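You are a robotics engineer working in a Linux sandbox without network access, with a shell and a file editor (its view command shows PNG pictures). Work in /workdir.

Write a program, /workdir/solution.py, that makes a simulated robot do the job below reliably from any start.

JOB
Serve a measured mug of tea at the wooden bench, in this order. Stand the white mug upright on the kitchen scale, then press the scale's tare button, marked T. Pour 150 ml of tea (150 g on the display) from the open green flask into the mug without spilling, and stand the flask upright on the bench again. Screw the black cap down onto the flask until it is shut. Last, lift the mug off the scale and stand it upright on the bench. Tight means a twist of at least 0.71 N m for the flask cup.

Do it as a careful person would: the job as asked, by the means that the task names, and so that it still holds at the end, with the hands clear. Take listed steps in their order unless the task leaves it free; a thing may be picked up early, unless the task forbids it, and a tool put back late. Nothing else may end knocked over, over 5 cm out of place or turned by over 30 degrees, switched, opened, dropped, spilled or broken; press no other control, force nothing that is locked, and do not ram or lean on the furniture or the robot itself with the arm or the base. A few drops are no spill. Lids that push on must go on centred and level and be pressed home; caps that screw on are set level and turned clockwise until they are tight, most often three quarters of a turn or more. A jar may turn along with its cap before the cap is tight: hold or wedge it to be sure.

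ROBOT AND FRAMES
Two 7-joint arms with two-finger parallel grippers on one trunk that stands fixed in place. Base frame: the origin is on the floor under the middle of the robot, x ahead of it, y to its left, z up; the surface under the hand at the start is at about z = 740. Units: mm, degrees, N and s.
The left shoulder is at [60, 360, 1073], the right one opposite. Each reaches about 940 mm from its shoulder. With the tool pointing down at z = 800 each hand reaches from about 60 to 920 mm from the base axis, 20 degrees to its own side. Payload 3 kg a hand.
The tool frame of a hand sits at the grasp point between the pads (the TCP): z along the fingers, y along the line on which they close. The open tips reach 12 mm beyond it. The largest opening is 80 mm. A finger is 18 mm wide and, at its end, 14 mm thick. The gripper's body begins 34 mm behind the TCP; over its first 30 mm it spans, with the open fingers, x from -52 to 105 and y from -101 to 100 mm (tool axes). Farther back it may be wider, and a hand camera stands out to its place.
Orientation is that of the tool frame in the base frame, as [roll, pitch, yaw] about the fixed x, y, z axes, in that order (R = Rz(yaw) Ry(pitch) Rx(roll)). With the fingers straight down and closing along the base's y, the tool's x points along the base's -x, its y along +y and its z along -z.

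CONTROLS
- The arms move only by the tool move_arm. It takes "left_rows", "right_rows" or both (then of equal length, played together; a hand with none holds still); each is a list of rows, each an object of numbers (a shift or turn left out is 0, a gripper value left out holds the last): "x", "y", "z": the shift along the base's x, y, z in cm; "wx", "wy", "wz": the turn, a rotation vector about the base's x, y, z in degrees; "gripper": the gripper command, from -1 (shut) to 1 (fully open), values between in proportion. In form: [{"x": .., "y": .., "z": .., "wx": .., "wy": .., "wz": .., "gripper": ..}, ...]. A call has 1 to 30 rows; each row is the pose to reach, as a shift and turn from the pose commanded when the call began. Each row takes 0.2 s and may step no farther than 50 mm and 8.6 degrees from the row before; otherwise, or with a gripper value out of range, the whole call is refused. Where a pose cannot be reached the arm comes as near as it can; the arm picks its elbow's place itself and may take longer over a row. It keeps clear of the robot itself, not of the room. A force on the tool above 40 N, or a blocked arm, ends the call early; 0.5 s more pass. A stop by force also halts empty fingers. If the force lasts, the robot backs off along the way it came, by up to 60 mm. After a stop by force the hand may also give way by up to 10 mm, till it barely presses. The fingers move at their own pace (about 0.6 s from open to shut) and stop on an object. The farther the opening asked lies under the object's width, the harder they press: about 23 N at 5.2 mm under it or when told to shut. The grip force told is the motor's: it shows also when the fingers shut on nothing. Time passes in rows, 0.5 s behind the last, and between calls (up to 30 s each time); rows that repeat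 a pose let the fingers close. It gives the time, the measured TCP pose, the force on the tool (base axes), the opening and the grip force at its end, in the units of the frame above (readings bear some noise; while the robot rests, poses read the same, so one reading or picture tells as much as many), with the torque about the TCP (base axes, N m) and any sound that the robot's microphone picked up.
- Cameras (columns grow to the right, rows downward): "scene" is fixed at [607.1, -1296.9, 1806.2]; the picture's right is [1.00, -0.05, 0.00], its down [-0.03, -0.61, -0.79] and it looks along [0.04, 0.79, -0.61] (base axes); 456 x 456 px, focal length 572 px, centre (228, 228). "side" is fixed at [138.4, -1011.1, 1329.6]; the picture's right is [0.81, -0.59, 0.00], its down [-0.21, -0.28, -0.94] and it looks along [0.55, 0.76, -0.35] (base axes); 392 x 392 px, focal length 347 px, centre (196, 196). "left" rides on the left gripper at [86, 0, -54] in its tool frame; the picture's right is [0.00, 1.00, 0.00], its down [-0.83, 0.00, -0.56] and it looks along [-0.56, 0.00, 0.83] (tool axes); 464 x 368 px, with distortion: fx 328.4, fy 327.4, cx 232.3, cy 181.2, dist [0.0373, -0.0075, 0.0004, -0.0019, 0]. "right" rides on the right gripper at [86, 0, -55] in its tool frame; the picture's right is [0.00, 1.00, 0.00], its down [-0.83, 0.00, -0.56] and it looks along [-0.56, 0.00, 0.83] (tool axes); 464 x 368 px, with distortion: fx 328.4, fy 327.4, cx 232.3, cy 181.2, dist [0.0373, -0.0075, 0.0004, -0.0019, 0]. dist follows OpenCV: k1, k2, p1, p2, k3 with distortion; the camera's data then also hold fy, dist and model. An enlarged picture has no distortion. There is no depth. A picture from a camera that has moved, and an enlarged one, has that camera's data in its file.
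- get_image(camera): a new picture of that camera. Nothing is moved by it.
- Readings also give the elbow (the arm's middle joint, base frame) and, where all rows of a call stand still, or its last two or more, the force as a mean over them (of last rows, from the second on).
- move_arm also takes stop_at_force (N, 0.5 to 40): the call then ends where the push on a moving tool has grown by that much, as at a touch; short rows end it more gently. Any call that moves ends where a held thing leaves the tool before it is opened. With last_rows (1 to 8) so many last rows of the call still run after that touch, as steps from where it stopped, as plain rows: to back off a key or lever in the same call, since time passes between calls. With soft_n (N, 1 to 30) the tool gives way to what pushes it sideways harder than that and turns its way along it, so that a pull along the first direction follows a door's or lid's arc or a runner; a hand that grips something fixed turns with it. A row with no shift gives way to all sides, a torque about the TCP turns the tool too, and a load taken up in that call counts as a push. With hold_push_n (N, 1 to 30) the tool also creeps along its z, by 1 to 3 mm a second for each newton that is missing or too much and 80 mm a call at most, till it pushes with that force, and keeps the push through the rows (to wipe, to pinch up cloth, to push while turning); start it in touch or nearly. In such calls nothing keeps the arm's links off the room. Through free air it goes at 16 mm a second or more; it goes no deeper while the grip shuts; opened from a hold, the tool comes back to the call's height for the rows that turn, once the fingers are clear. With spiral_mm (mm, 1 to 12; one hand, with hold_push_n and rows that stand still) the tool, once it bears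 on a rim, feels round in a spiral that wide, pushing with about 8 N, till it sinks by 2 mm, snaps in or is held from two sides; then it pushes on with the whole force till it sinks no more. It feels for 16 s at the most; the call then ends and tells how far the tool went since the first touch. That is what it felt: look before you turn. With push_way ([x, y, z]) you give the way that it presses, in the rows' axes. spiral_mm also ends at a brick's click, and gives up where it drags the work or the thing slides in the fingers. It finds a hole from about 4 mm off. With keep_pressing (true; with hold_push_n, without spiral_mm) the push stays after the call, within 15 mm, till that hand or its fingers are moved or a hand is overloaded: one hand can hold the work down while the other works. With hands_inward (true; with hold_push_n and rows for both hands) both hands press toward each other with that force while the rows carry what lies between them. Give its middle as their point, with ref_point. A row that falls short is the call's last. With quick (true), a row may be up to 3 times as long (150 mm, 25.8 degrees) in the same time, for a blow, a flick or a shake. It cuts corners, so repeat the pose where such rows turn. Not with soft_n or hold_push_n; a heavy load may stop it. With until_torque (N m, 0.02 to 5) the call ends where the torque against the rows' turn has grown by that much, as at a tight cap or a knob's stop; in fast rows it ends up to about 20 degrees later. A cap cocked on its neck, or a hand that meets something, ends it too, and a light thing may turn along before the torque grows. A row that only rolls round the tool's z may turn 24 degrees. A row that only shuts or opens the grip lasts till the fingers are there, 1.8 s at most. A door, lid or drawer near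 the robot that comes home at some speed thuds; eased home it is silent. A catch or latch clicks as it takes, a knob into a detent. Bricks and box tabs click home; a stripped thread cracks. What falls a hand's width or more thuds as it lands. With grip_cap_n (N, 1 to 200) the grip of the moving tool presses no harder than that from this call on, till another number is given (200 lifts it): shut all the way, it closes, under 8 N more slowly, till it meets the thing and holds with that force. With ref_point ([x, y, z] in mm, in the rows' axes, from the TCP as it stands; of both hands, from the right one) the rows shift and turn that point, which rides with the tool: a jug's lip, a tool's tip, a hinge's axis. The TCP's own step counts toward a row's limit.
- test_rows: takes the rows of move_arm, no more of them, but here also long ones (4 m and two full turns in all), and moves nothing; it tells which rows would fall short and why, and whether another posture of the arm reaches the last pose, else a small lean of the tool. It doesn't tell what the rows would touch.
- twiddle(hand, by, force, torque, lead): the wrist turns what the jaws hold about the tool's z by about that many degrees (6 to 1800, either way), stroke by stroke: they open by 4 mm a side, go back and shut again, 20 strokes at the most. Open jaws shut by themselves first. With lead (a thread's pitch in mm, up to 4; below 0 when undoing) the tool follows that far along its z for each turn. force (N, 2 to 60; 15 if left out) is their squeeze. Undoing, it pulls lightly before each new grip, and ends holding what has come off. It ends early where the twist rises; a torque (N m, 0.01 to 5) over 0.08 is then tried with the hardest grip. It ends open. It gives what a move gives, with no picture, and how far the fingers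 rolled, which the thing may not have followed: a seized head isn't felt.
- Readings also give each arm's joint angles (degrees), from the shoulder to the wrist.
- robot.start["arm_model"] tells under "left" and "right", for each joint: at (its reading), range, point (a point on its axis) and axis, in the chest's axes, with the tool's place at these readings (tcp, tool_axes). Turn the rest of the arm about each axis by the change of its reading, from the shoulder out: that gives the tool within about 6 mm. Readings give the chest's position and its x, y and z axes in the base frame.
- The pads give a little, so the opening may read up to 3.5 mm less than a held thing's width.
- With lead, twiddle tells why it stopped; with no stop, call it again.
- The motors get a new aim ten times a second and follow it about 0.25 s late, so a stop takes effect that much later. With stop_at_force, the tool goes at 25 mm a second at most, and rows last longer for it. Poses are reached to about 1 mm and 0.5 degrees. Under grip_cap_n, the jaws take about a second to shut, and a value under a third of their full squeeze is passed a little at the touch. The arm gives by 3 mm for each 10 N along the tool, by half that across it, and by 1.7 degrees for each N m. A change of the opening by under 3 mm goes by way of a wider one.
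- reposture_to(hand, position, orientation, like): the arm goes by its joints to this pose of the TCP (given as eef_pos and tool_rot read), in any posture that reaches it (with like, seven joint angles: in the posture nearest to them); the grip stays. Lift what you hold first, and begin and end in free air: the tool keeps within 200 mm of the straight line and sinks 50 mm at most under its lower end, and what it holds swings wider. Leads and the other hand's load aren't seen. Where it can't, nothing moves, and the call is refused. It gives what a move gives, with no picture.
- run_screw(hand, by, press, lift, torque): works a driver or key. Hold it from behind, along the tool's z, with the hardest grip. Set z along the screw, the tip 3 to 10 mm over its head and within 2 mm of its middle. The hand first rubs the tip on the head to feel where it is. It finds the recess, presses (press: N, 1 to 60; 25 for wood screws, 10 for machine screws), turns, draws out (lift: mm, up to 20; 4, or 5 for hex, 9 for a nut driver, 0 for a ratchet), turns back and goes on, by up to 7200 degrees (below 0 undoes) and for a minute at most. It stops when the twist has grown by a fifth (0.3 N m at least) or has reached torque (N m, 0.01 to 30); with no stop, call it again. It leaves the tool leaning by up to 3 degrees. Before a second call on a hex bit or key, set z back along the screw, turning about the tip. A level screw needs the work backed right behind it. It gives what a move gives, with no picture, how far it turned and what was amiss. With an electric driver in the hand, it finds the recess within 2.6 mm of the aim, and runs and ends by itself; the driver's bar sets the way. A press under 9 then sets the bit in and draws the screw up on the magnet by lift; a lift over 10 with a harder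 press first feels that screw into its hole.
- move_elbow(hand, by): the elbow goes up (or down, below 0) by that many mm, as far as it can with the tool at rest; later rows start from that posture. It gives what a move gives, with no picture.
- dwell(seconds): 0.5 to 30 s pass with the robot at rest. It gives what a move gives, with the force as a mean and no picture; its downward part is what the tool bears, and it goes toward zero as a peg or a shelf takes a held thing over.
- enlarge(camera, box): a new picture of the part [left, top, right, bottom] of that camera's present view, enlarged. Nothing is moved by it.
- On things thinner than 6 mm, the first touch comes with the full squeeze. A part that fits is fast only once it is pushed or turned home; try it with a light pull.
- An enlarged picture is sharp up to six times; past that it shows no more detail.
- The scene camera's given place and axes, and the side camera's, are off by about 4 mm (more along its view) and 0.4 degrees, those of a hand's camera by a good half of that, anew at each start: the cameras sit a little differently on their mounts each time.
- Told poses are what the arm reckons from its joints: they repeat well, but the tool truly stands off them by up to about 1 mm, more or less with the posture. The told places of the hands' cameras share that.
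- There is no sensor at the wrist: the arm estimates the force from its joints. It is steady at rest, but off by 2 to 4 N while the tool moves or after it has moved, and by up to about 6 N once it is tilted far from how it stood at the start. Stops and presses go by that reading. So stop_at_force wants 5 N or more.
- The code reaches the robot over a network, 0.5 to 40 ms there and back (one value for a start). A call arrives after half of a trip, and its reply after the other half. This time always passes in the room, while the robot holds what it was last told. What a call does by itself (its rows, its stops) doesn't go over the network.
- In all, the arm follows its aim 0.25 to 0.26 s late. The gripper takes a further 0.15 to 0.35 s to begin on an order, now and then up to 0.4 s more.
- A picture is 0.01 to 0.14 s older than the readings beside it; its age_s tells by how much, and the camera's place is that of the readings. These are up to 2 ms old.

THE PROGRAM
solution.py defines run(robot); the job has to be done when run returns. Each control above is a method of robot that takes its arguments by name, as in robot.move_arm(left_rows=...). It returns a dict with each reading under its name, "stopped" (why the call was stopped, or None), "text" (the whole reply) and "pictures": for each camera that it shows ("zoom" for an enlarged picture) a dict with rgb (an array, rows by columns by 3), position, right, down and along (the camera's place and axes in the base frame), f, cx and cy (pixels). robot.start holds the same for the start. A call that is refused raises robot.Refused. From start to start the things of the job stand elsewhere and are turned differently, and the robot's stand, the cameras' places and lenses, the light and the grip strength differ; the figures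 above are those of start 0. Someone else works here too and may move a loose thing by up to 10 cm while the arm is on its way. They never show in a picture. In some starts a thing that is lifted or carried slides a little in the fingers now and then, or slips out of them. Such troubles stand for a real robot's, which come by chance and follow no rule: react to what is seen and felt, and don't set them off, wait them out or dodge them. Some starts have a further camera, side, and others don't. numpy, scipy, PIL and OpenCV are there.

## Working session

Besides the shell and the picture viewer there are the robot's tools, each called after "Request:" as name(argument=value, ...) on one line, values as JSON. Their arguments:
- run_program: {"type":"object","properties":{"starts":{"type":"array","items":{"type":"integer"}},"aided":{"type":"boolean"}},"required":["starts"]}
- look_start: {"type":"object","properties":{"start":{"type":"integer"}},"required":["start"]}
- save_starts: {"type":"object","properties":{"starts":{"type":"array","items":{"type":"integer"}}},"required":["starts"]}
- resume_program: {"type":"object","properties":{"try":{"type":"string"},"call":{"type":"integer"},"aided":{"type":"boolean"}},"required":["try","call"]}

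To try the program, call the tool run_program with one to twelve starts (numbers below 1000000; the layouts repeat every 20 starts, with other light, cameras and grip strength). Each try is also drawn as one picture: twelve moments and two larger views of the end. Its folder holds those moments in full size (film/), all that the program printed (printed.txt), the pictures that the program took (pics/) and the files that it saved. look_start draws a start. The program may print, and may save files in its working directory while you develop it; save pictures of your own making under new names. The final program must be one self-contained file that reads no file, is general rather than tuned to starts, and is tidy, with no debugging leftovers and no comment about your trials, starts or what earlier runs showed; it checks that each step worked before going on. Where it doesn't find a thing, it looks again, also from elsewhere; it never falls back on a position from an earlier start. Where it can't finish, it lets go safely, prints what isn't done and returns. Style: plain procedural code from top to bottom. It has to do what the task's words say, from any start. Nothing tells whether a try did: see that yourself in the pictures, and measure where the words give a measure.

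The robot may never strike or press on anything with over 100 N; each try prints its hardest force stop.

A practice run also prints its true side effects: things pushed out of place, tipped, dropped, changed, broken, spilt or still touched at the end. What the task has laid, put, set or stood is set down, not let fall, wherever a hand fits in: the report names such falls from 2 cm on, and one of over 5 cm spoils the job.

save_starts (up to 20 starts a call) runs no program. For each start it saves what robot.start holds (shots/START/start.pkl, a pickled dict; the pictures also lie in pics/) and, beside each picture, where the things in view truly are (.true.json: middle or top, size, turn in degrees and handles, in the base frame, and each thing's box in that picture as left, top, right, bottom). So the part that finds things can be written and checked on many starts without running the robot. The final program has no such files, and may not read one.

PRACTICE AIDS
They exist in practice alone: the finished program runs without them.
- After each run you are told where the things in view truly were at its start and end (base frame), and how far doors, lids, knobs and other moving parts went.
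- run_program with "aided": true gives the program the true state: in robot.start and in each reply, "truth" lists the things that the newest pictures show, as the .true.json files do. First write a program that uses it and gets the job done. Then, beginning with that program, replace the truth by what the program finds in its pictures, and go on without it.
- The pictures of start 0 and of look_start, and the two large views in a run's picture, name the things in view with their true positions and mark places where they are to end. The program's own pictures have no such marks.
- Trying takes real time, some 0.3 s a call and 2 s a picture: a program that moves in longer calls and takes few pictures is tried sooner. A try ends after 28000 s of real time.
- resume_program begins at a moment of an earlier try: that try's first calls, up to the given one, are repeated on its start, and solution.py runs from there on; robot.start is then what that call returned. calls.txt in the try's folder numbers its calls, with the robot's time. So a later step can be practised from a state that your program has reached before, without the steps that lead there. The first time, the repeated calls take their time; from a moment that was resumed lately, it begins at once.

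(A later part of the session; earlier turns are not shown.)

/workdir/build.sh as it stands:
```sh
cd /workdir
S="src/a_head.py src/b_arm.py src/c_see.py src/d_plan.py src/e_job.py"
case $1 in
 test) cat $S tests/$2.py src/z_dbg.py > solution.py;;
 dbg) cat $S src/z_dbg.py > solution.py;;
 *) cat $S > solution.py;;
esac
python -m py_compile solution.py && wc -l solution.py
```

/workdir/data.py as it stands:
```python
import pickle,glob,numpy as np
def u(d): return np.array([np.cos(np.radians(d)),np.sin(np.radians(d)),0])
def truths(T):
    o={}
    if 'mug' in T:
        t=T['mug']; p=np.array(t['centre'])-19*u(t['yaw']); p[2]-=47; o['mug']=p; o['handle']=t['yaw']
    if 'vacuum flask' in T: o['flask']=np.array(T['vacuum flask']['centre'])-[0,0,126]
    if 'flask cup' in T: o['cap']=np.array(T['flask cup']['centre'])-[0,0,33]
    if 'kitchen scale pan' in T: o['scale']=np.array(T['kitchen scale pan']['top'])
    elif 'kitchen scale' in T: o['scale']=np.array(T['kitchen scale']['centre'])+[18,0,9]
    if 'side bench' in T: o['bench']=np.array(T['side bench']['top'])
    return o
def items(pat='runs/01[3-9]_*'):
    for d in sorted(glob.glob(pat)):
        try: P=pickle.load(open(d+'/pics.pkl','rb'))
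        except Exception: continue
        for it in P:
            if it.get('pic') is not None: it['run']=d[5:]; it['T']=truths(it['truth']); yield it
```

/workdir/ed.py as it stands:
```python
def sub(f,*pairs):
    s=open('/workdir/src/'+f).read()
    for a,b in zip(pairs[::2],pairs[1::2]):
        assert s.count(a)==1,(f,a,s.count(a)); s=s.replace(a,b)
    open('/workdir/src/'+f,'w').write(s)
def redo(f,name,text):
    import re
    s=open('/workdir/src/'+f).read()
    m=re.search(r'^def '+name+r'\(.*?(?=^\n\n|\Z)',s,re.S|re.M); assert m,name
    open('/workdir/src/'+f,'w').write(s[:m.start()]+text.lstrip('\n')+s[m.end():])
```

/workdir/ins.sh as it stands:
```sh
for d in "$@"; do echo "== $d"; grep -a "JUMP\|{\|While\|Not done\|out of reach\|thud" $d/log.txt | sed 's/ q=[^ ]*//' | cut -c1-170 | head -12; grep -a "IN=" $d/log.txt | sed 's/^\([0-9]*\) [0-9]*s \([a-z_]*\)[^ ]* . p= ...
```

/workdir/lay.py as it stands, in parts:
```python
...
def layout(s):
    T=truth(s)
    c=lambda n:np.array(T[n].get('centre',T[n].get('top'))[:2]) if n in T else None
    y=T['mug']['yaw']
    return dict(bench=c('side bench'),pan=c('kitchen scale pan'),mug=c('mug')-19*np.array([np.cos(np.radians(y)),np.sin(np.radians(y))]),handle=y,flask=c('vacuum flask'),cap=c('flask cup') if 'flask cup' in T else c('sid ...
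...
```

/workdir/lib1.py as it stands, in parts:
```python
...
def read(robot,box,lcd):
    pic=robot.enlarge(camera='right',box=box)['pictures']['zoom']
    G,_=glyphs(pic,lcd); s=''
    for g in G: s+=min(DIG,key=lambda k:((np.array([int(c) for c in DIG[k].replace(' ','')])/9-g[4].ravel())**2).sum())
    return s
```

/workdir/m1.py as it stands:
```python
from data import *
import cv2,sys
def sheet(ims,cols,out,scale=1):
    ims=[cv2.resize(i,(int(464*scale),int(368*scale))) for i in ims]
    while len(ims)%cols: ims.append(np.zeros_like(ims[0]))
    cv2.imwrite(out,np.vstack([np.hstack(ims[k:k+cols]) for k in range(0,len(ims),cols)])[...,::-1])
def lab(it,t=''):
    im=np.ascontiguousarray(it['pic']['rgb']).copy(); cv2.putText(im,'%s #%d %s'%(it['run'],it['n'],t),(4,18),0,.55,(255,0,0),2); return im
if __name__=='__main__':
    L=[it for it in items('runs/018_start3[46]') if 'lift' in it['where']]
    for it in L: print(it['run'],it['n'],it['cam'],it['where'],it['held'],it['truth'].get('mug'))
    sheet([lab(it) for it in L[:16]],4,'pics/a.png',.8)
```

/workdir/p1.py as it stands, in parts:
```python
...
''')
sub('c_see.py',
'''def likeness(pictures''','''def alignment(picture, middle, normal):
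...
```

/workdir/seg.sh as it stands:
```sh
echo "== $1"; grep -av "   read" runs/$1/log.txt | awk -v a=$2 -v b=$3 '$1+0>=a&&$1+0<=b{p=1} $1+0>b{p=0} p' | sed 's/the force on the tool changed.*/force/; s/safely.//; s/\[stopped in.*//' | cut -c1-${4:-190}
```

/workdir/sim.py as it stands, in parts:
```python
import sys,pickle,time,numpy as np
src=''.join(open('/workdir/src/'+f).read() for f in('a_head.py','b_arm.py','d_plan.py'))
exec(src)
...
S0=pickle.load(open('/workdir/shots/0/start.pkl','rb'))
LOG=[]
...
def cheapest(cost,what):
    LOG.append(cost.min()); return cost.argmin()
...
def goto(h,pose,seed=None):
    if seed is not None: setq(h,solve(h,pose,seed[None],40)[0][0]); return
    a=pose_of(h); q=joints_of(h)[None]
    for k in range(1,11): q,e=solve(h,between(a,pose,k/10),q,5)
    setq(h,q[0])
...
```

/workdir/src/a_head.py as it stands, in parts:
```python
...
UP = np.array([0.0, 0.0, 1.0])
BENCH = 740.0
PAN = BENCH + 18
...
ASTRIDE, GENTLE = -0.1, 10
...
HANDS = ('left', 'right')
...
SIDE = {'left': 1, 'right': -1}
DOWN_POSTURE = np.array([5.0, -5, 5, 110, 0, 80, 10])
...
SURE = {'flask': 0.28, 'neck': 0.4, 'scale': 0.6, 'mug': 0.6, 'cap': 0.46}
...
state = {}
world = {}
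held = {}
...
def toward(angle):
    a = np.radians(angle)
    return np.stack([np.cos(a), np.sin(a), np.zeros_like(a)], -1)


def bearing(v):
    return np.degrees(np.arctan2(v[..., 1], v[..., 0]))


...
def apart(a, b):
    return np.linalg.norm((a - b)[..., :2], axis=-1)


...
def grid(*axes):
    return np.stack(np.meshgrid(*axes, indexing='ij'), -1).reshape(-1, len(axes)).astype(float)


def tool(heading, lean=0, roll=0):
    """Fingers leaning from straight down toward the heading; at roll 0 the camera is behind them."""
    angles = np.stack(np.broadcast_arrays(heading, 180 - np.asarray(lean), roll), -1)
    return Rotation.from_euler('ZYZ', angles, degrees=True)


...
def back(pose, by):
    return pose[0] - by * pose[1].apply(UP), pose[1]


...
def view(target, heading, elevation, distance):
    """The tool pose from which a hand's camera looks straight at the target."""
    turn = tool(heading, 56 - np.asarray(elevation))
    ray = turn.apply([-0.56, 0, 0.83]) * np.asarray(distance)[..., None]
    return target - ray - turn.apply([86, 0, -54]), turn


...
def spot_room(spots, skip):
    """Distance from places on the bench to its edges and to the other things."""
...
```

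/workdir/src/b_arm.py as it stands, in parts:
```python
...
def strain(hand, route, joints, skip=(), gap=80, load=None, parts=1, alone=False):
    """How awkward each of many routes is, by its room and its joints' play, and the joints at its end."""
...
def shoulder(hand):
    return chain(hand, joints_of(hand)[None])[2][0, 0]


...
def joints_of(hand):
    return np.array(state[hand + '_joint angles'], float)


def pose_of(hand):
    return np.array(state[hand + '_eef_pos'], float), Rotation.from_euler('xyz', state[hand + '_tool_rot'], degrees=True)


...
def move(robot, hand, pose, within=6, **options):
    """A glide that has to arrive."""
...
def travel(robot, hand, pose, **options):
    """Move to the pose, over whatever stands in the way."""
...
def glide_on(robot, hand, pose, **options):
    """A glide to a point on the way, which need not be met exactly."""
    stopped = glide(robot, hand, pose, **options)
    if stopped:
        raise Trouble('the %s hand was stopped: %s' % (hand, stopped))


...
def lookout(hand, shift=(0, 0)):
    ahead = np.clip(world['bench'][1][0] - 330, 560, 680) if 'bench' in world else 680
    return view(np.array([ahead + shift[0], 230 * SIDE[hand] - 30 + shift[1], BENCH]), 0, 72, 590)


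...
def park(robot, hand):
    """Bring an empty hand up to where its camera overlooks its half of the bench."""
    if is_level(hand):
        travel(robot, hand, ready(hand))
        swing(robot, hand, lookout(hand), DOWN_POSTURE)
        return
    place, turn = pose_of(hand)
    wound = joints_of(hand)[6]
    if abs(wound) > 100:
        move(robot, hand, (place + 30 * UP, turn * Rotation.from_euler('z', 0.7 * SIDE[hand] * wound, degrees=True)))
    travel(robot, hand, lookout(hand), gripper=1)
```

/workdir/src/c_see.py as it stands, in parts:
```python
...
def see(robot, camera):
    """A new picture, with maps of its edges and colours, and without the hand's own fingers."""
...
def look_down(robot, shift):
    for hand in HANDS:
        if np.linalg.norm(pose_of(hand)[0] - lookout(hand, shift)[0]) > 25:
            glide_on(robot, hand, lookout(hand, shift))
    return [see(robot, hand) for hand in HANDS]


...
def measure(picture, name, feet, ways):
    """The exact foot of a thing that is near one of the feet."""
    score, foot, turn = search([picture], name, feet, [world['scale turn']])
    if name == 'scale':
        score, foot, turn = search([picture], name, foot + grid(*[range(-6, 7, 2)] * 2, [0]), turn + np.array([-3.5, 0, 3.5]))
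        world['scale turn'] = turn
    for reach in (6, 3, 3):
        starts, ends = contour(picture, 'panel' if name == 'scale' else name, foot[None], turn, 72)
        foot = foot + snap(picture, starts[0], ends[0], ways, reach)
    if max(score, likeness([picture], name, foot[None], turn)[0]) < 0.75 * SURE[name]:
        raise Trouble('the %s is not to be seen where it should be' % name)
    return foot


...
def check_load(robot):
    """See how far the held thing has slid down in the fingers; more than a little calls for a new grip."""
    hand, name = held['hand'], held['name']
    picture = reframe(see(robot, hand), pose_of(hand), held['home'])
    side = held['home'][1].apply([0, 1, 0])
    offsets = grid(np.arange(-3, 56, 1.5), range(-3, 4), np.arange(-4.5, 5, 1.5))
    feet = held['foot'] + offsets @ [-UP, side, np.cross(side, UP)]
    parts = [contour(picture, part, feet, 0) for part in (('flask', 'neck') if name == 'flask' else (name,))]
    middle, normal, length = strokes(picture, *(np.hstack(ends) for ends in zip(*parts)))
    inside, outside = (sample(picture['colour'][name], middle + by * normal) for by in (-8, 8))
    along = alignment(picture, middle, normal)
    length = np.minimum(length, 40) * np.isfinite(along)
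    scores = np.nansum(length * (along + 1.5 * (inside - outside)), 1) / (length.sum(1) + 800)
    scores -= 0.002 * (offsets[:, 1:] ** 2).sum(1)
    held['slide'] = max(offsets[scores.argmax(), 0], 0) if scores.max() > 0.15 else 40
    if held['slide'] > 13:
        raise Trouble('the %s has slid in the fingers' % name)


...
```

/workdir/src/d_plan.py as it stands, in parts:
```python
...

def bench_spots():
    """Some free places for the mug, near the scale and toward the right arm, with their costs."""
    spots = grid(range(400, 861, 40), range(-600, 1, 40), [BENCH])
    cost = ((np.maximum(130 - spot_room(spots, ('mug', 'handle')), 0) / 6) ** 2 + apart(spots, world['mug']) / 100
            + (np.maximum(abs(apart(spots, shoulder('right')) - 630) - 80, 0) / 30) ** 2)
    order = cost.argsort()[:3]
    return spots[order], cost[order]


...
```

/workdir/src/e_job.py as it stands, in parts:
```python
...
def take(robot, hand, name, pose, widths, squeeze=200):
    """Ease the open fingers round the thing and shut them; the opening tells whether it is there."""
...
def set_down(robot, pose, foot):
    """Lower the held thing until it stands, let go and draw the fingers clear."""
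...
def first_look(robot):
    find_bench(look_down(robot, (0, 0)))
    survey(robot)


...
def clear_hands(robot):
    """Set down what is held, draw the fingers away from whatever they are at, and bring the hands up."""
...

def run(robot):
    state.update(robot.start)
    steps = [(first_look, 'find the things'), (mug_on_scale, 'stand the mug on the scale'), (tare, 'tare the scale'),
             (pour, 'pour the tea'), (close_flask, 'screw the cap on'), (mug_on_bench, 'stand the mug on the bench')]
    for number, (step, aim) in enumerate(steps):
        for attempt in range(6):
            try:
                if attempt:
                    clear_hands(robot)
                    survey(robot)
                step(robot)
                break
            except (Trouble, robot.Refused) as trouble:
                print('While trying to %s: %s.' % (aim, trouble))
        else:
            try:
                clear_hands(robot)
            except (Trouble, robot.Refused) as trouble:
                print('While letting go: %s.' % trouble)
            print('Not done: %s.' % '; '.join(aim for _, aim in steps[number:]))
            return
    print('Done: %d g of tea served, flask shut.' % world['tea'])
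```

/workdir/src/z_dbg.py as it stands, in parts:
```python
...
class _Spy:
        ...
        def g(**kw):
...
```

```bash
cd /workdir; sh ins.sh runs/019* | grep -v "^PRINT" | cut -c1-420; grep -ah LOAD runs/019*/log.txt | awk '{print $2,$3,$4,$5,$6,$7}' | sort | awk '{if($1!=p)n=0; if(n++<6)print; p=$1}'; grep -ah LOAD runs/019*/log.txt | tr -d '[]' | awk '$4>4{print}' | head -20; grep -ah "MEASURE\|FIND" runs/019*/log.txt | awk '{print $1,$2,$3}' | sort | awk '{if($1$2!=p)n=0; if(n++<3)printf "%s; ",$0; p=$1$2}'
```

```text
== runs/019_start31
   JUMP cap [537. 100. 976.] -> [541. 101. 975.] yaw -74.0 tilt 1
   JUMP cap [541. 101. 975.] -> [538. 100. 972.] yaw 79.0 tilt 0
| 13,48,22#14(t2,z843) | -8,0,5#61(t1,z920) | -0,-0,6#213(t1,z809) | 15,46,22#248(t2,z843) 
== runs/019_start36
| -16,-44,22#16(t2,z843) | -9,0,7#64(t0,z920) -12,0,6#120(t83,z890) | -1,-0,6#214(t0,z808) | -17,-43,22#248(t2,z843) 
== runs/019_start40
| 17,42,23#15(t2,z843) | -9,0,6#62(t0,z919) -13,0,8#181(t1,z880) | 1,-0,6#215(t1,z808) | 20,43,24#247(t2,z848) 
== runs/019_start41
   JUMP mug [ 697. -223.  787.] -> [ 663. -275.  787.] yaw 108.0 tilt 0
   JUMP mug [ 663. -275.  787.] -> [ 657. -283.  787.] yaw 109.0 tilt 0
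   JUMP cap [597.  98. 976.] -> [602. 100. 975.] yaw -64.0 tilt 1
   JUMP cap [602. 100. 975.] -> [598.  99. 972.] yaw 93.0 tilt 0
| 21,54,33#27(t2,z862) | -8,1,5#74(t0,z919) | -0,-0,7#229(t0,z808) | 22,54,32#263(t2,z862) 
== runs/019_start43
| 26,-48,27#14(t2,z858) | -9,0,6#61(t0,z920) | 0,-1,6#210(t1,z809) | 20,-52,29#243(t2,z857) 
== runs/019_start47
   JUMP cap [541. 180. 976.] -> [536. 180. 977.] yaw 83.0 tilt 1
   JUMP flask [538. 182. 867.] -> [544. 183. 867.] yaw -1.0 tilt 1
   JUMP cap [536. 180. 977.] -> [546. 184. 975.] yaw -75.0 tilt 1
   JUMP cap [546. 184. 975.] -> [541. 181. 972.] yaw 77.0 tilt 0
| 15,47,22#15(t2,z843) | -8,0,5#59(t0,z920) -11,0,5#179(t0,z920) | -0,-0,7#212(t0,z808) | 17,42,21#246(t2,z844) 17,44,23#254(t1,z810) 
cap s=0.38 [3. 1. 1.5] 
cap s=0.39 [1.5 0. 0. ]
cap s=0.39 [3. 0. 0.] 
cap s=0.39 [3. 1. 0.] 
cap s=0.40 [-3. 0. -1.5] 
cap s=0.42 [3. 0. 0.] 
flask s=0.32 [1.5 0. 0. ]
flask s=0.38 [-1.5 -1. 0. ]
flask s=0.39 [-1.5 0. 0. ]
flask s=0.39 [-1.5 1. 0. ]
flask s=0.40 [-3. -1. 0.] 
flask s=0.41 [-1.5 -1. 0. ]
mug s=0.21 [ 0. -1. 1.5]
mug s=0.22 [ 0. -1. -1.5]
mug s=0.27 [-1.5 -1. 0. ]
mug s=0.31 [ 0. -1. -1.5]
mug s=0.31 [ 0. -1. 0.]
mug s=0.31 [-1.5 2. -1.5] 
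FIND cap s=0.54; FIND cap s=0.55; FIND cap s=0.55; FIND flask s=0.42; FIND flask s=0.48; FIND flask s=0.50; FIND mug s=0.71; FIND mug s=0.71; FIND mug s=0.72; FIND scale s=0.87; FIND scale s=0.91; FIND scale s=0.91; MEASURE cap s=0.38; MEASURE cap s=0.38; MEASURE cap s=0.41; MEASURE flask s=0.25; MEASURE flask s=0.29; MEASURE flask s=0.29; MEASURE mug s=0.55; MEASURE mug s=0.59; MEASURE mug s=0.60; MEASURE neck s=0.48; MEASURE neck s=0.50; MEASURE neck s=0.51; MEASURE scale s=0.72; MEASURE scale s=0.73; MEASURE scale s=0.73; 
```

```bash
cd /workdir && cat > worst.py <<'E'
from m1 import *
import re
pat=sys.argv[1]; want=sys.argv[2:]; ims=[]
P={(it['run'],it['n']):it for it in items(pat)}
for w in want:
    key,cnt=w.split(':'); R=[]
    for d in sorted(glob.glob(pat)):
        n=None
        for l in open(d+'/log.txt'):
            m=re.match(r'(\d+) pic',l)
            if m: n=int(m.group(1))
            m=re.match(r'\s+'+key+r' (?:failed )?s=([\d.]+)',l)
            if m: R.append((float(m.group(1)),d[5:],n))
    for s,r,n in sorted(R)[:int(cnt)]: ims.append(lab(P[r,n],'%.2f'%s)); print(key,s,r,n,P[r,n]['where'])
sheet(ims,4,'pics/a.png',.8)
E
python worst.py 'runs/019*' 'MEASURE flask:4' 'LOAD mug:3' 'MEASURE cap:3' 'MEASURE mug:2'
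```

```text
MEASURE flask 0.25 019_start31 55 pour/grip_flask
MEASURE flask 0.29 019_start40 56 pour/grip_flask
MEASURE flask 0.29 019_start47 55 pour/grip_flask
MEASURE flask 0.32 019_start43 57 pour/grip_flask
LOAD mug 0.21 019_start41 264 mug_on_bench/carry_mug/lift/check_load/check_load
LOAD mug 0.22 019_start41 36 mug_on_scale/carry_mug/check_load/check_load
LOAD mug 0.27 019_start40 248 mug_on_bench/carry_mug/lift/check_load/check_load
MEASURE cap 0.38 019_start40 222 close_flask/screw_on
MEASURE cap 0.38 019_start41 236 close_flask/screw_on
MEASURE cap 0.41 019_start31 222 close_flask/screw_on
MEASURE mug 0.55 019_start40 11 mug_on_scale/carry_mug
MEASURE mug 0.59 019_start41 11 mug_on_scale/carry_mug
```

View /workdir/pics/a.png

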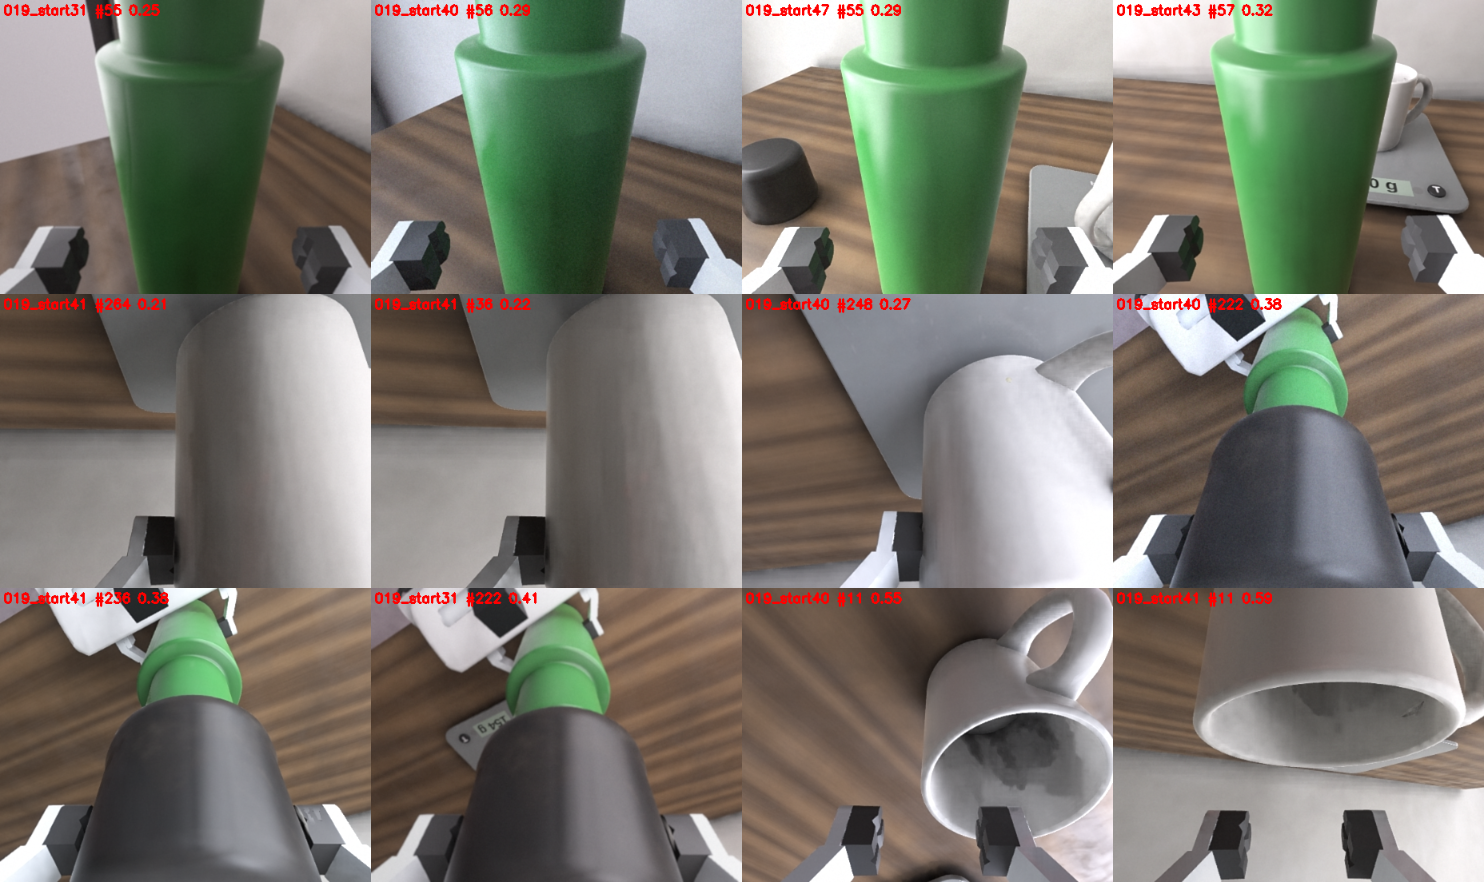

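```bash
cd /workdir && cat > p2.py <<'E'
from ed import *
sub('c_see.py','< 0.75 * SURE[name]','< 0.6 * SURE[name]','if scores.max() > 0.15 else','if scores.max() > 0.1 else')
sub('d_plan.py','def bench_spots():','''def cap_pose(foot, heading, lean, lying):
    """Fingers across the cap, with its middle where a pick at a lean of 28 degrees puts it in the hand."""
    turn = tool(heading, lean)
    return foot + 35 * UP - turn.apply([-18, 0, 16] if lying else [9, 0, 24]), turn


def quarter_turn(first, spot, second, lying):
    """The hand's way from the raised cap to its new spot, leaning over by a right angle."""
    raised = world['cap'] + 30 * UP, spot + 30 * UP
    return [cap_pose(raised[0] + min(2 * part, 1) * (raised[1] - raised[0]), first + min(1.5 * part, 1) * (second - first),
                     lean, lying) for part, lean in ((0, 28), (1 / 3, 0), (2 / 3, -20), (1, -62))]


def plan_quarter_turn():
    """The heading for picking up the fallen cap, a free spot for it, and the heading there."""
    opening, ahead = world['cap opening'], bearing(world['cap'] - shoulder('left'))
    lying = not opening[2]
    headings = bearing(opening) + np.arange(-360, 361, 180) if lying else ahead + np.arange(-180, 1, 30)
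    spots = grid(range(440, 741, 60), range(40, 521, 60), [BENCH])
    spot_costs = (np.maximum(150 - spot_room(spots, ('cap',)), 0) / 20) ** 2 + apart(spots, world['cap']) / 80
    index, first, second = grid(spot_costs.argsort()[:12], headings[abs(headings - ahead + 55) < 165], (-190, -160, -130)).T
    goals, pick = spots[index.astype(int)], cap_pose(world['cap'], first, 28, lying)
    second += bearing(goals - shoulder('left'))
    place = pose_of('left')[0]
    route = [(place + 0 * pick[0], tool(part * first)) for part in (0, 0.5, 1)] + [back(pick, 110), pick]
    picking, joints = strain('left', route, joints_of('left'), ('cap',), parts=3)
    put = cap_pose(goals, second, -62, lying)
    route = quarter_turn(first, goals, second, lying) + [put, back(put, 80)]
    putting, _ = strain('left', route, joints, ('cap',), load='cap', parts=3)
    wrong_way = toward(first) @ opening < -0.5
    best = cheapest(0.5 * picking + 0.5 * putting + spot_costs[index.astype(int)] + 40 * wrong_way, 'turn the cap over')
    return first[best], goals[best], second[best]


def bench_spots():''')
sub('b_arm.py',"""        move(robot, hand, (place + 30 * UP, turn * Rotation.from_euler('z', 0.7 * SIDE[hand] * wound, degrees=True)))
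""","""        place[2] = max(place[2] + 30, BENCH + 330)
        for angle in (0, 0.7 * SIDE[hand] * wound):
            glide_on(robot, hand, (place, tool(bearing(turn.apply([0, 1, 0])) - 90 - angle)))
""")
E
python p2.py; cat > tests/quarter.py <<'E'

def turn_cap(robot):
    first, spot, second = plan_quarter_turn()
    lying = not world['cap opening'][2]
    print('plan', first, spot, second, lying)
    for part in (0.5, 1):
        glide_on(robot, 'left', (pose_of('left')[0], tool(part * first)), turn=8.4)
    travel(robot, 'left', back(cap_pose(world['cap'], first, 28, lying), 110))
    see(robot, 'left')
    move(robot, 'left', back(cap_pose(world['cap'], first, 28, lying), 60), step=15, within=1)
    see(robot, 'left')
    pick = cap_pose(world['cap'], first, 28, lying)
    take(robot, 'left', 'cap', pick, (64, 77), GENTLE)
    held.update(hand='left', name='cap', home=pick, foot=world['cap'], slide=0)
    for pose in quarter_turn(first, spot, second, lying):
        move(robot, 'left', pose, step=18, turn=6)
    put = cap_pose(spot, second, -62, lying)
    set_down(robot, put, spot)
    world['cap opening'] = (put[1] * pick[1].inv()).apply(world['cap opening']).round(6)
    park(robot, 'left')

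def run(robot):
    state.update(robot.start)
    first_look(robot)
    world['cap opening'] = -UP
    for k in range(4):
        if k == 1: world['cap opening'] = -world['cap opening']
        try: turn_cap(robot)
        except Trouble as t:
            print('While', t); clear_hands(robot); look_down(robot, (0, 0)); print(TRUTH['flask cup']); return
        if k == 1: world['cap opening'] = -world['cap opening']
        look_down(robot, (0, 0))
        t = TRUTH['flask cup']; print(k, world['cap'], world['cap opening'], t)
        world['cap'] = np.r_[t['centre'][:2], BENCH]
        if t['tilt'] < 5: world['cap opening'] = -UP
        if t['tilt'] > 175: world['cap opening'] = UP
        for h, e in ((20, 50), (-40, 60)):
            travel(robot, 'left', view(world['cap'] + 35 * UP, h, e, 240)); see(robot, 'left')
        park(robot, 'left')
E
sed -i "s/        if k == 1: world\['cap opening'\] = -world\['cap opening'\]\n//" tests/quarter.py; python - <<'E'
s=open('/workdir/tests/quarter.py').read().replace("        if k == 1: world['cap opening'] = -world['cap opening']\n","")
s=s.replace("    world['cap opening'] = -UP\n    for k","    world['cap opening'] = -UP\n    for k").replace("        try: turn_cap(robot)","        if k == 1 and FLIP: world['cap opening'] = -world['cap opening']\n        try: turn_cap(robot)").replace("def run(","FLIP = True\ndef run(")
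open('/workdir/tests/quarter.py','w').write(s)
E
cat > sim2.py <<'E'
from sim import *
import sim
def setup(s):
    L=layout(s); state.update(S0); z=lambda p,h=BENCH:np.r_[p,h].astype(float)
    world.update({'scale':z(L['pan'],PAN),'scale turn':0,'mug':z(L['pan'],PAN),'handle':L['handle'],'flask':z([560,90]),'cap':z(L['cap']),'bench':(L['bench']-[280,580],L['bench']+[280,580])})
    for h in HANDS: goto(h,lookout(h),DOWN_POSTURE)
for s in (0,1,6):
    setup(s); o=[]
    for a in [UP]+list(toward(np.arange(0,360,30.))):
        world['cap opening']=a; t=time.time(); f,g,h=plan_quarter_turn(); o.append('%s%d>%d,%d,%d/%d:%d'%('U' if a[2] else '',bearing(a),f,g[0],g[1],h,LOG[-1]))
    print(s,world['cap'],' '.join(o),'%.1fs'%(time.time()-t))
E
python sim2.py
```

```text
0 [620. 300. 740.] U0>-96,620,400/-125:4 0>-180,620,400/-125:43 29>-150,620,400/-125:43 59>-120,620,400/-125:43 90>-90,620,400/-125:43 119>-60,620,400/-125:43 150>-210,620,400/-125:4 180>-180,620,400/-125:3 -149>-149,620,400/-125:3 -120>-120,620,400/-125:3 -90>-90,620,400/-125:3 -59>-59,620,400/-125:3 -30>-30,620,400/-125:3 0.6s
1 [670. 300. 740.] U0>-5,740,280/-166:4 0>0,740,340/-161:3 29>29,740,340/-161:7 59>-120,680,460/-120:46 90>-90,680,460/-120:46 119>-60,680,460/-120:46 150>-210,680,460/-120:7 180>-180,680,460/-120:6 -149>-149,680,460/-120:6 -120>-120,680,460/-120:6 -90>-90,680,460/-120:6 -59>-59,680,460/-120:6 -30>-30,680,460/-120:6 0.8s
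6 [420. 200. 740.] U0>-113,500,280/-140:4 0>-180,440,220/-150:194 29>29,440,340/-133:17 59>-120,500,280/-140:44 90>-90,440,220/-150:45 119>-60,440,340/-133:144 150>-210,440,220/-150:366 180>-180,440,220/-150:154 -149>-149,500,280/-140:4 -120>-120,500,280/-140:4 -90>-90,440,220/-150:5 -59>-59,440,340/-133:104 -30>-210,440,220/-150:406 0.4s
```

```bash
cd /workdir && sh build.sh test quarter
```

```text
1291 solution.py
```

Request:
run_program(starts=[36,43,47,41], aided=true)

```text
start 36: the program ran to its end; ended at 168 s after 102 calls; force stops 0; side effects: none; picture: runs/020_start36/film.png
truly, at the start (base frame, mm): mug middle [736.0, -316.0, 787.0], turned -61.0 degrees; kitchen scale pan top [686.0, 0.0, 758.0], turned -90.0 degrees; kitchen scale tare button middle [582.0, -55.0, 759.0], slid to -0.0 (shut 0.0, open 2.0); vacuum flask middle [466.0, 37.0, 866.0], turned 100.0 degrees; side bench top [690.0, 50.0, 740.0], turned 90.0 degrees; flask cup middle [570.0, 350.0, 773.0], turned 90.0 degrees
truly, at the end (base frame, mm): mug middle [736.0, -316.0, 787.0], turned -61.0 degrees; kitchen scale pan top [686.0, 0.0, 758.0], turned -90.0 degrees; kitchen scale tare button middle [582.0, -55.0, 759.0], slid to -0.0 (shut 0.0, open 2.0); vacuum flask middle [466.0, 37.0, 866.0], turned 100.0 degrees; side bench top [690.0, 50.0, 740.0], turned 90.0 degrees
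truly, parts that move: kitchen scale tare button slides from 0 (shut) to 2 (open) mm: -0 at the start, -0 to -0 on the way, -0 at the end
plan -120.8953485545165 [560. 340. 740.] -132.29106776805904 False
0 [560. 340. 740.] [ 0.672897  0.739736 -0.      ] {'name': 'flask cup', 'centre': [555.0, 345.0, 777.0], 'size': [74.0, 72.0, 66.0], 'yaw': 139.0, 'tilt': 90, 'foot_top_z': [726.0, 828.0]}
plan -132.29105957813036 [560. 340. 740.] -132.30205080164836 True
1 [560. 340. 740.] [ 0. -0. -1.] {'name': 'flask cup', 'centre': [559.0, 340.0, 773.0], 'size': [74.0, 72.0, 66.0], 'yaw': -171.0, 'tilt': 180, 'foot_top_z': [740.0, 806.0]}
plan -92.27083437424706 [560. 340. 740.] -132.26629893348507 False
2 [560. 340. 740.] [-0.672577 -0.740027  0.      ] {'name': 'flask cup', 'centre': [565.0, 336.0, 776.0], 'size': [74.0, 72.0, 66.0], 'yaw': 135.0, 'tilt': 90, 'foot_top_z': [740.0, 812.0]}
plan -132.26627751094918 [560. 340. 740.] -132.3139536648174 True
While the cap has slipped out of the fingers
{'name': 'flask cup', 'centre': [541.0, 341.0, 776.0], 'size': [74.0, 72.0, 66.0], 'yaw': 130.0, 'tilt': 90, 'foot_top_z': [728.0, 824.0]}

start 43: the program ran to its end; ended at 187 s after 109 calls; force stops 0; side effects: none; picture: runs/020_start43/film.png
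truly, at the start (base frame, mm): mug middle [793.0, -385.0, 787.0], turned -132.0 degrees; kitchen scale pan top [904.0, -100.0, 758.0], turned -90.0 degrees; kitchen scale tare button middle [800.0, -155.0, 759.0], slid to -0.0 (shut 0.0, open 2.0); vacuum flask middle [689.0, -26.0, 866.0], turned -163.0 degrees; side bench top [790.0, -50.0, 740.0], turned 90.0 degrees; flask cup middle [670.0, 250.0, 773.0], turned 90.0 degrees
truly, at the end (base frame, mm): mug middle [793.0, -385.0, 787.0], turned -132.0 degrees; kitchen scale pan top [904.0, -100.0, 758.0], turned -90.0 degrees; kitchen scale tare button middle [800.0, -155.0, 759.0], slid to -0.0 (shut 0.0, open 2.0); vacuum flask middle [689.0, -26.0, 866.0], turned -163.0 degrees; side bench top [790.0, -50.0, 740.0], turned 90.0 degrees
truly, parts that move: kitchen scale tare button slides from 0 (shut) to 2 (open) mm: -0 at the start, -0 to -0 on the way, -0 at the end
plan -9.995596414310695 [680. 280. 740.] -137.35120665383232 False
0 [680. 280. 740.] [0.73552  0.677503 0.      ] {'name': 'flask cup', 'centre': [683.0, 278.0, 777.0], 'size': [74.0, 72.0, 66.0], 'yaw': -50.0, 'tilt': 90, 'foot_top_z': [739.0, 815.0]}
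plan -137.3511741579834 [680. 280. 740.] -137.36499369538424 True
1 [680. 280. 740.] [-0.  0. -1.] {'name': 'flask cup', 'centre': [679.0, 279.0, 773.0], 'size': [74.0, 72.0, 66.0], 'yaw': -47.0, 'tilt': 180, 'foot_top_z': [740.0, 806.0]}
plan -127.46544192930617 [680. 340. 740.] -131.85714119559645 False
2 [680. 340. 740.] [-0.667276 -0.744811  0.      ] {'name': 'flask cup', 'centre': [677.0, 344.0, 776.0], 'size': [74.0, 72.0, 66.0], 'yaw': -38.0, 'tilt': 90, 'foot_top_z': [740.0, 812.0]}
plan -131.85715410359447 [680. 340. 740.] -131.8666750978211 True
3 [680. 340. 740.] [-0.  0. -1.] {'name': 'flask cup', 'centre': [679.0, 339.0, 773.0], 'size': [74.0, 72.0, 66.0], 'yaw': -42.0, 'tilt': 0, 'foot_top_z': [740.0, 806.0]}

start 47: the program ran to its end; ended at 106 s after 62 calls; force stops 0; side effects: none; picture: runs/020_start47/film.png
truly, at the start (base frame, mm): mug middle [513.0, -250.0, 787.0], turned 135.0 degrees; kitchen scale pan top [667.0, 0.0, 758.0], turned -90.0 degrees; kitchen scale tare button middle [563.0, -55.0, 759.0], slid to -0.0 (shut 0.0, open 2.0); vacuum flask middle [574.0, 157.0, 866.0], turned -19.0 degrees; side bench top [740.0, 50.0, 740.0], turned 90.0 degrees; flask cup middle [620.0, 350.0, 773.0], turned 90.0 degrees
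truly, at the end (base frame, mm): mug middle [513.0, -250.0, 787.0], turned 135.0 degrees; kitchen scale pan top [667.0, 0.0, 758.0], turned -90.0 degrees; kitchen scale tare button middle [563.0, -55.0, 759.0], slid to -0.0 (shut 0.0, open 2.0); vacuum flask middle [574.0, 157.0, 866.0], turned -19.0 degrees; side bench top [740.0, 50.0, 740.0], turned 90.0 degrees
truly, parts that move: kitchen scale tare button slides from 0 (shut) to 2 (open) mm: -0 at the start, -0 to -0 on the way, -0 at the end
plan -90.82558920847526 [620. 460. 740.] -119.88701247292586 False
0 [620. 460. 740.] [ 0.498291  0.86701  -0.      ] {'name': 'flask cup', 'centre': [627.0, 457.0, 777.0], 'size': [74.0, 72.0, 66.0], 'yaw': -31.0, 'tilt': 90, 'foot_top_z': [734.0, 819.0]}
plan -119.88699344022405 [620. 460. 740.] -119.87993437098298 True
1 [620. 460. 740.] [ 0. -0. -1.] {'name': 'flask cup', 'centre': [623.0, 458.0, 773.0], 'size': [74.0, 72.0, 66.0], 'yaw': -108.0, 'tilt': 180, 'foot_top_z': [740.0, 806.0]}
While no room or reach to turn the cap over
{'name': 'flask cup', 'centre': [623.0, 458.0, 773.0], 'size': [74.0, 72.0, 66.0], 'yaw': -108.0, 'tilt': 180, 'foot_top_z': [740.0, 806.0]}

start 41: the program ran to its end; ended at 40 s after 24 calls; force stops 0; side effects: none; picture: runs/020_start41/film.png
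truly, at the start (base frame, mm): mug middle [697.0, -223.0, 787.0], turned 100.0 degrees; kitchen scale pan top [913.0, -50.0, 758.0], turned -90.0 degrees; kitchen scale tare button middle [809.0, -105.0, 759.0], slid to -0.0 (shut 0.0, open 2.0); vacuum flask middle [688.0, 105.0, 866.0], turned 50.0 degrees; side bench top [790.0, 0.0, 740.0], turned 90.0 degrees; flask cup middle [670.0, 300.0, 773.0], turned 90.0 degrees
truly, at the end (base frame, mm): mug middle [697.0, -223.0, 787.0], turned 100.0 degrees; kitchen scale pan top [913.0, -50.0, 758.0], turned -90.0 degrees; kitchen scale tare button middle [809.0, -105.0, 759.0], slid to -0.0 (shut 0.0, open 2.0); vacuum flask middle [688.0, 105.0, 866.0], turned 50.0 degrees; side bench top [790.0, 0.0, 740.0], turned 90.0 degrees
truly, parts that move: kitchen scale tare button slides from 0 (shut) to 2 (open) mm: -0 at the start, -0 to -0 on the way, -0 at the end
plan -5.3387164588784195 [680. 340. 740.] -131.86577265203667 False
While the cap has slipped out of the fingers
{'name': 'flask cup', 'centre': [680.0, 388.0, 773.0], 'size': [74.0, 72.0, 66.0], 'yaw': -10.0, 'tilt': 0, 'foot_top_z': [740.0, 806.0]}
```

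```bash
cd /workdir && sh seg.sh 020_start47 28 62 130 | grep -v "pic\|JUMP"; cat > t17.py <<'E'
from m1 import *
L=[it for it in items('runs/020_start43') if it['cam']=='left']
for it in L: print(it['n'],it['where'])
sheet([lab(it) for it in L[4:20]],4,'pics/a.png',.8)
E
python t17.py > /dev/null
```

```text
== 020_start47
28 50s travel/move l p=567,436,915 F=-0,-1,1 w=79.7 q=75,54,-85,133,68,58,-32
30 52s travel/move l p=598,481,922 F=0,-3,-0 w=79.7 q=59,48,-78,121,51,61,-85
32 55s park/travel/move l p=565,201,1227 F=-3,-2,-1 w=79.7 q=81,46,-102,83,42,119,-14
PRINT plan -119.88699344022405 [620. 460. 740.] -119.87993437098298 True
33 58s turn_cap l p=565,200,1227 F=-2,-1,-0 w=79.7 q=102,38,-110,100,36,95,-69
34 60s turn_cap l p=564,200,1226 F=1,-1,-0 w=79.7 q=112,26,-110,101,24,88,-121
35 65s turn_cap/travel/move l p=665,521,879 F=-4,2,0 w=79.7 q=15,51,-48,86,49,88,-164
37 67s turn_cap/move l p=653,503,834 F=-2,-0,1 w=79.7 q=18,53,-47,91,52,83,-166
38 68s turn_cap/move l p=652,502,833 F=-1,-1,1 w=79.7 q=18,52,-47,91,52,83,-166
40 70s turn_cap/take l p=639,477,781 F=-1,0,2 w=79.7 q=20,55,-44,96,56,78,-168
41 72s turn_cap/take/grip l p=639,477,781 F=-2,-0,1 w=73.4 q=20,55,-44,95,55,78,-168
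42 73s turn_cap/move l p=640,477,810 F=-4,-1,-1 w=73.4 q=21,52,-46,96,53,79,-167 IN=-18,0,16 tilt=90
43 75s turn_cap/move l p=630,475,822 F=0,1,0 w=73.4 q=43,48,-56,116,55,48,-166 IN=-20,0,16 tilt=118
44 76s turn_cap/move l p=626,470,826 F=2,-1,-0 w=73.4 q=55,52,-58,124,59,27,-162 IN=-19,1,15 tilt=138
45 78s turn_cap/move l p=618,454,828 F=4,-0,-0 w=73.4 q=77,87,-61,130,64,5,-134 IN=-18,1,15 tilt=180
46 81s turn_cap/set_down l p=620,454,799 F=3,-2,-0 w=73.4 q=76,89,-58,128,62,4,-129 IN=-19,1,16 tilt=179 [stopped: stopped in row 
47 83s turn_cap/set_down/let_go/grip l p=620,454,799 F=3,-2,1 w=79.9 q=76,89,-58,128,62,4,-129 [hardest press of base, trunk or ar
48 84s turn_cap/set_down/let_go l p=584,393,836 F=4,-2,-1 w=79.9 q=91,86,-62,137,55,11,-121 [hardest press of base, trunk or arm s
49 88s turn_cap/park l p=584,393,1069 F=-1,-1,0 w=79.9 q=87,34,-101,121,36,70,-150 [hardest press of base, trunk or arm so far: 40
50 91s turn_cap/park l p=584,393,1070 F=-0,0,-1 w=79.9 q=81,52,-103,119,51,82,-74 [hardest press of base, trunk or arm so far: 40 
51 93s turn_cap/park/travel/move l p=564,200,1226 F=-0,-2,-1 w=79.9 q=79,51,-105,82,47,122,-17 [hardest press of base, trunk or ar
PRINT 1 [620. 460. 740.] [ 0. -0. -1.] {'name': 'flask cup', 'centre': [623.0, 458.0, 773.0], 'size': [74.0, 72.0, 66.0], 'yaw': -
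54 96s travel/move l p=563,436,914 F=0,-1,2 w=79.9 q=76,71,-90,133,79,73,-36 [hardest press of base, trunk or arm so far: 40 N] [s
56 99s travel/move l p=594,482,924 F=-2,-2,0 w=79.9 q=62,66,-87,120,66,75,-93 [hardest press of base, trunk or arm so far: 40 N] [
58 102s park/travel/move l p=565,201,1226 F=-2,1,-0 w=79.9 q=76,57,-110,81,52,126,-20 [hardest press of base, trunk or arm so far:
PRINT While no room or reach to turn the cap over
59 105s clear_hands/park/travel/move l p=566,200,1226 F=-2,-1,-0 w=79.9 q=76,57,-110,81,52,127,-20 [hardest press of base, trunk o
60 106s clear_hands/park/travel/move r p=565,-260,1226 F=2,1,1 w=79.9 q=10,3,0,90,3,103,10 [hardest press of base, trunk or arm so
PRINT {'name': 'flask cup', 'centre': [623.0, 458.0, 773.0], 'size': [74.0, 72.0, 66.0], 'yaw': -108.0, 'tilt': 180, 'foot_top_z':
```

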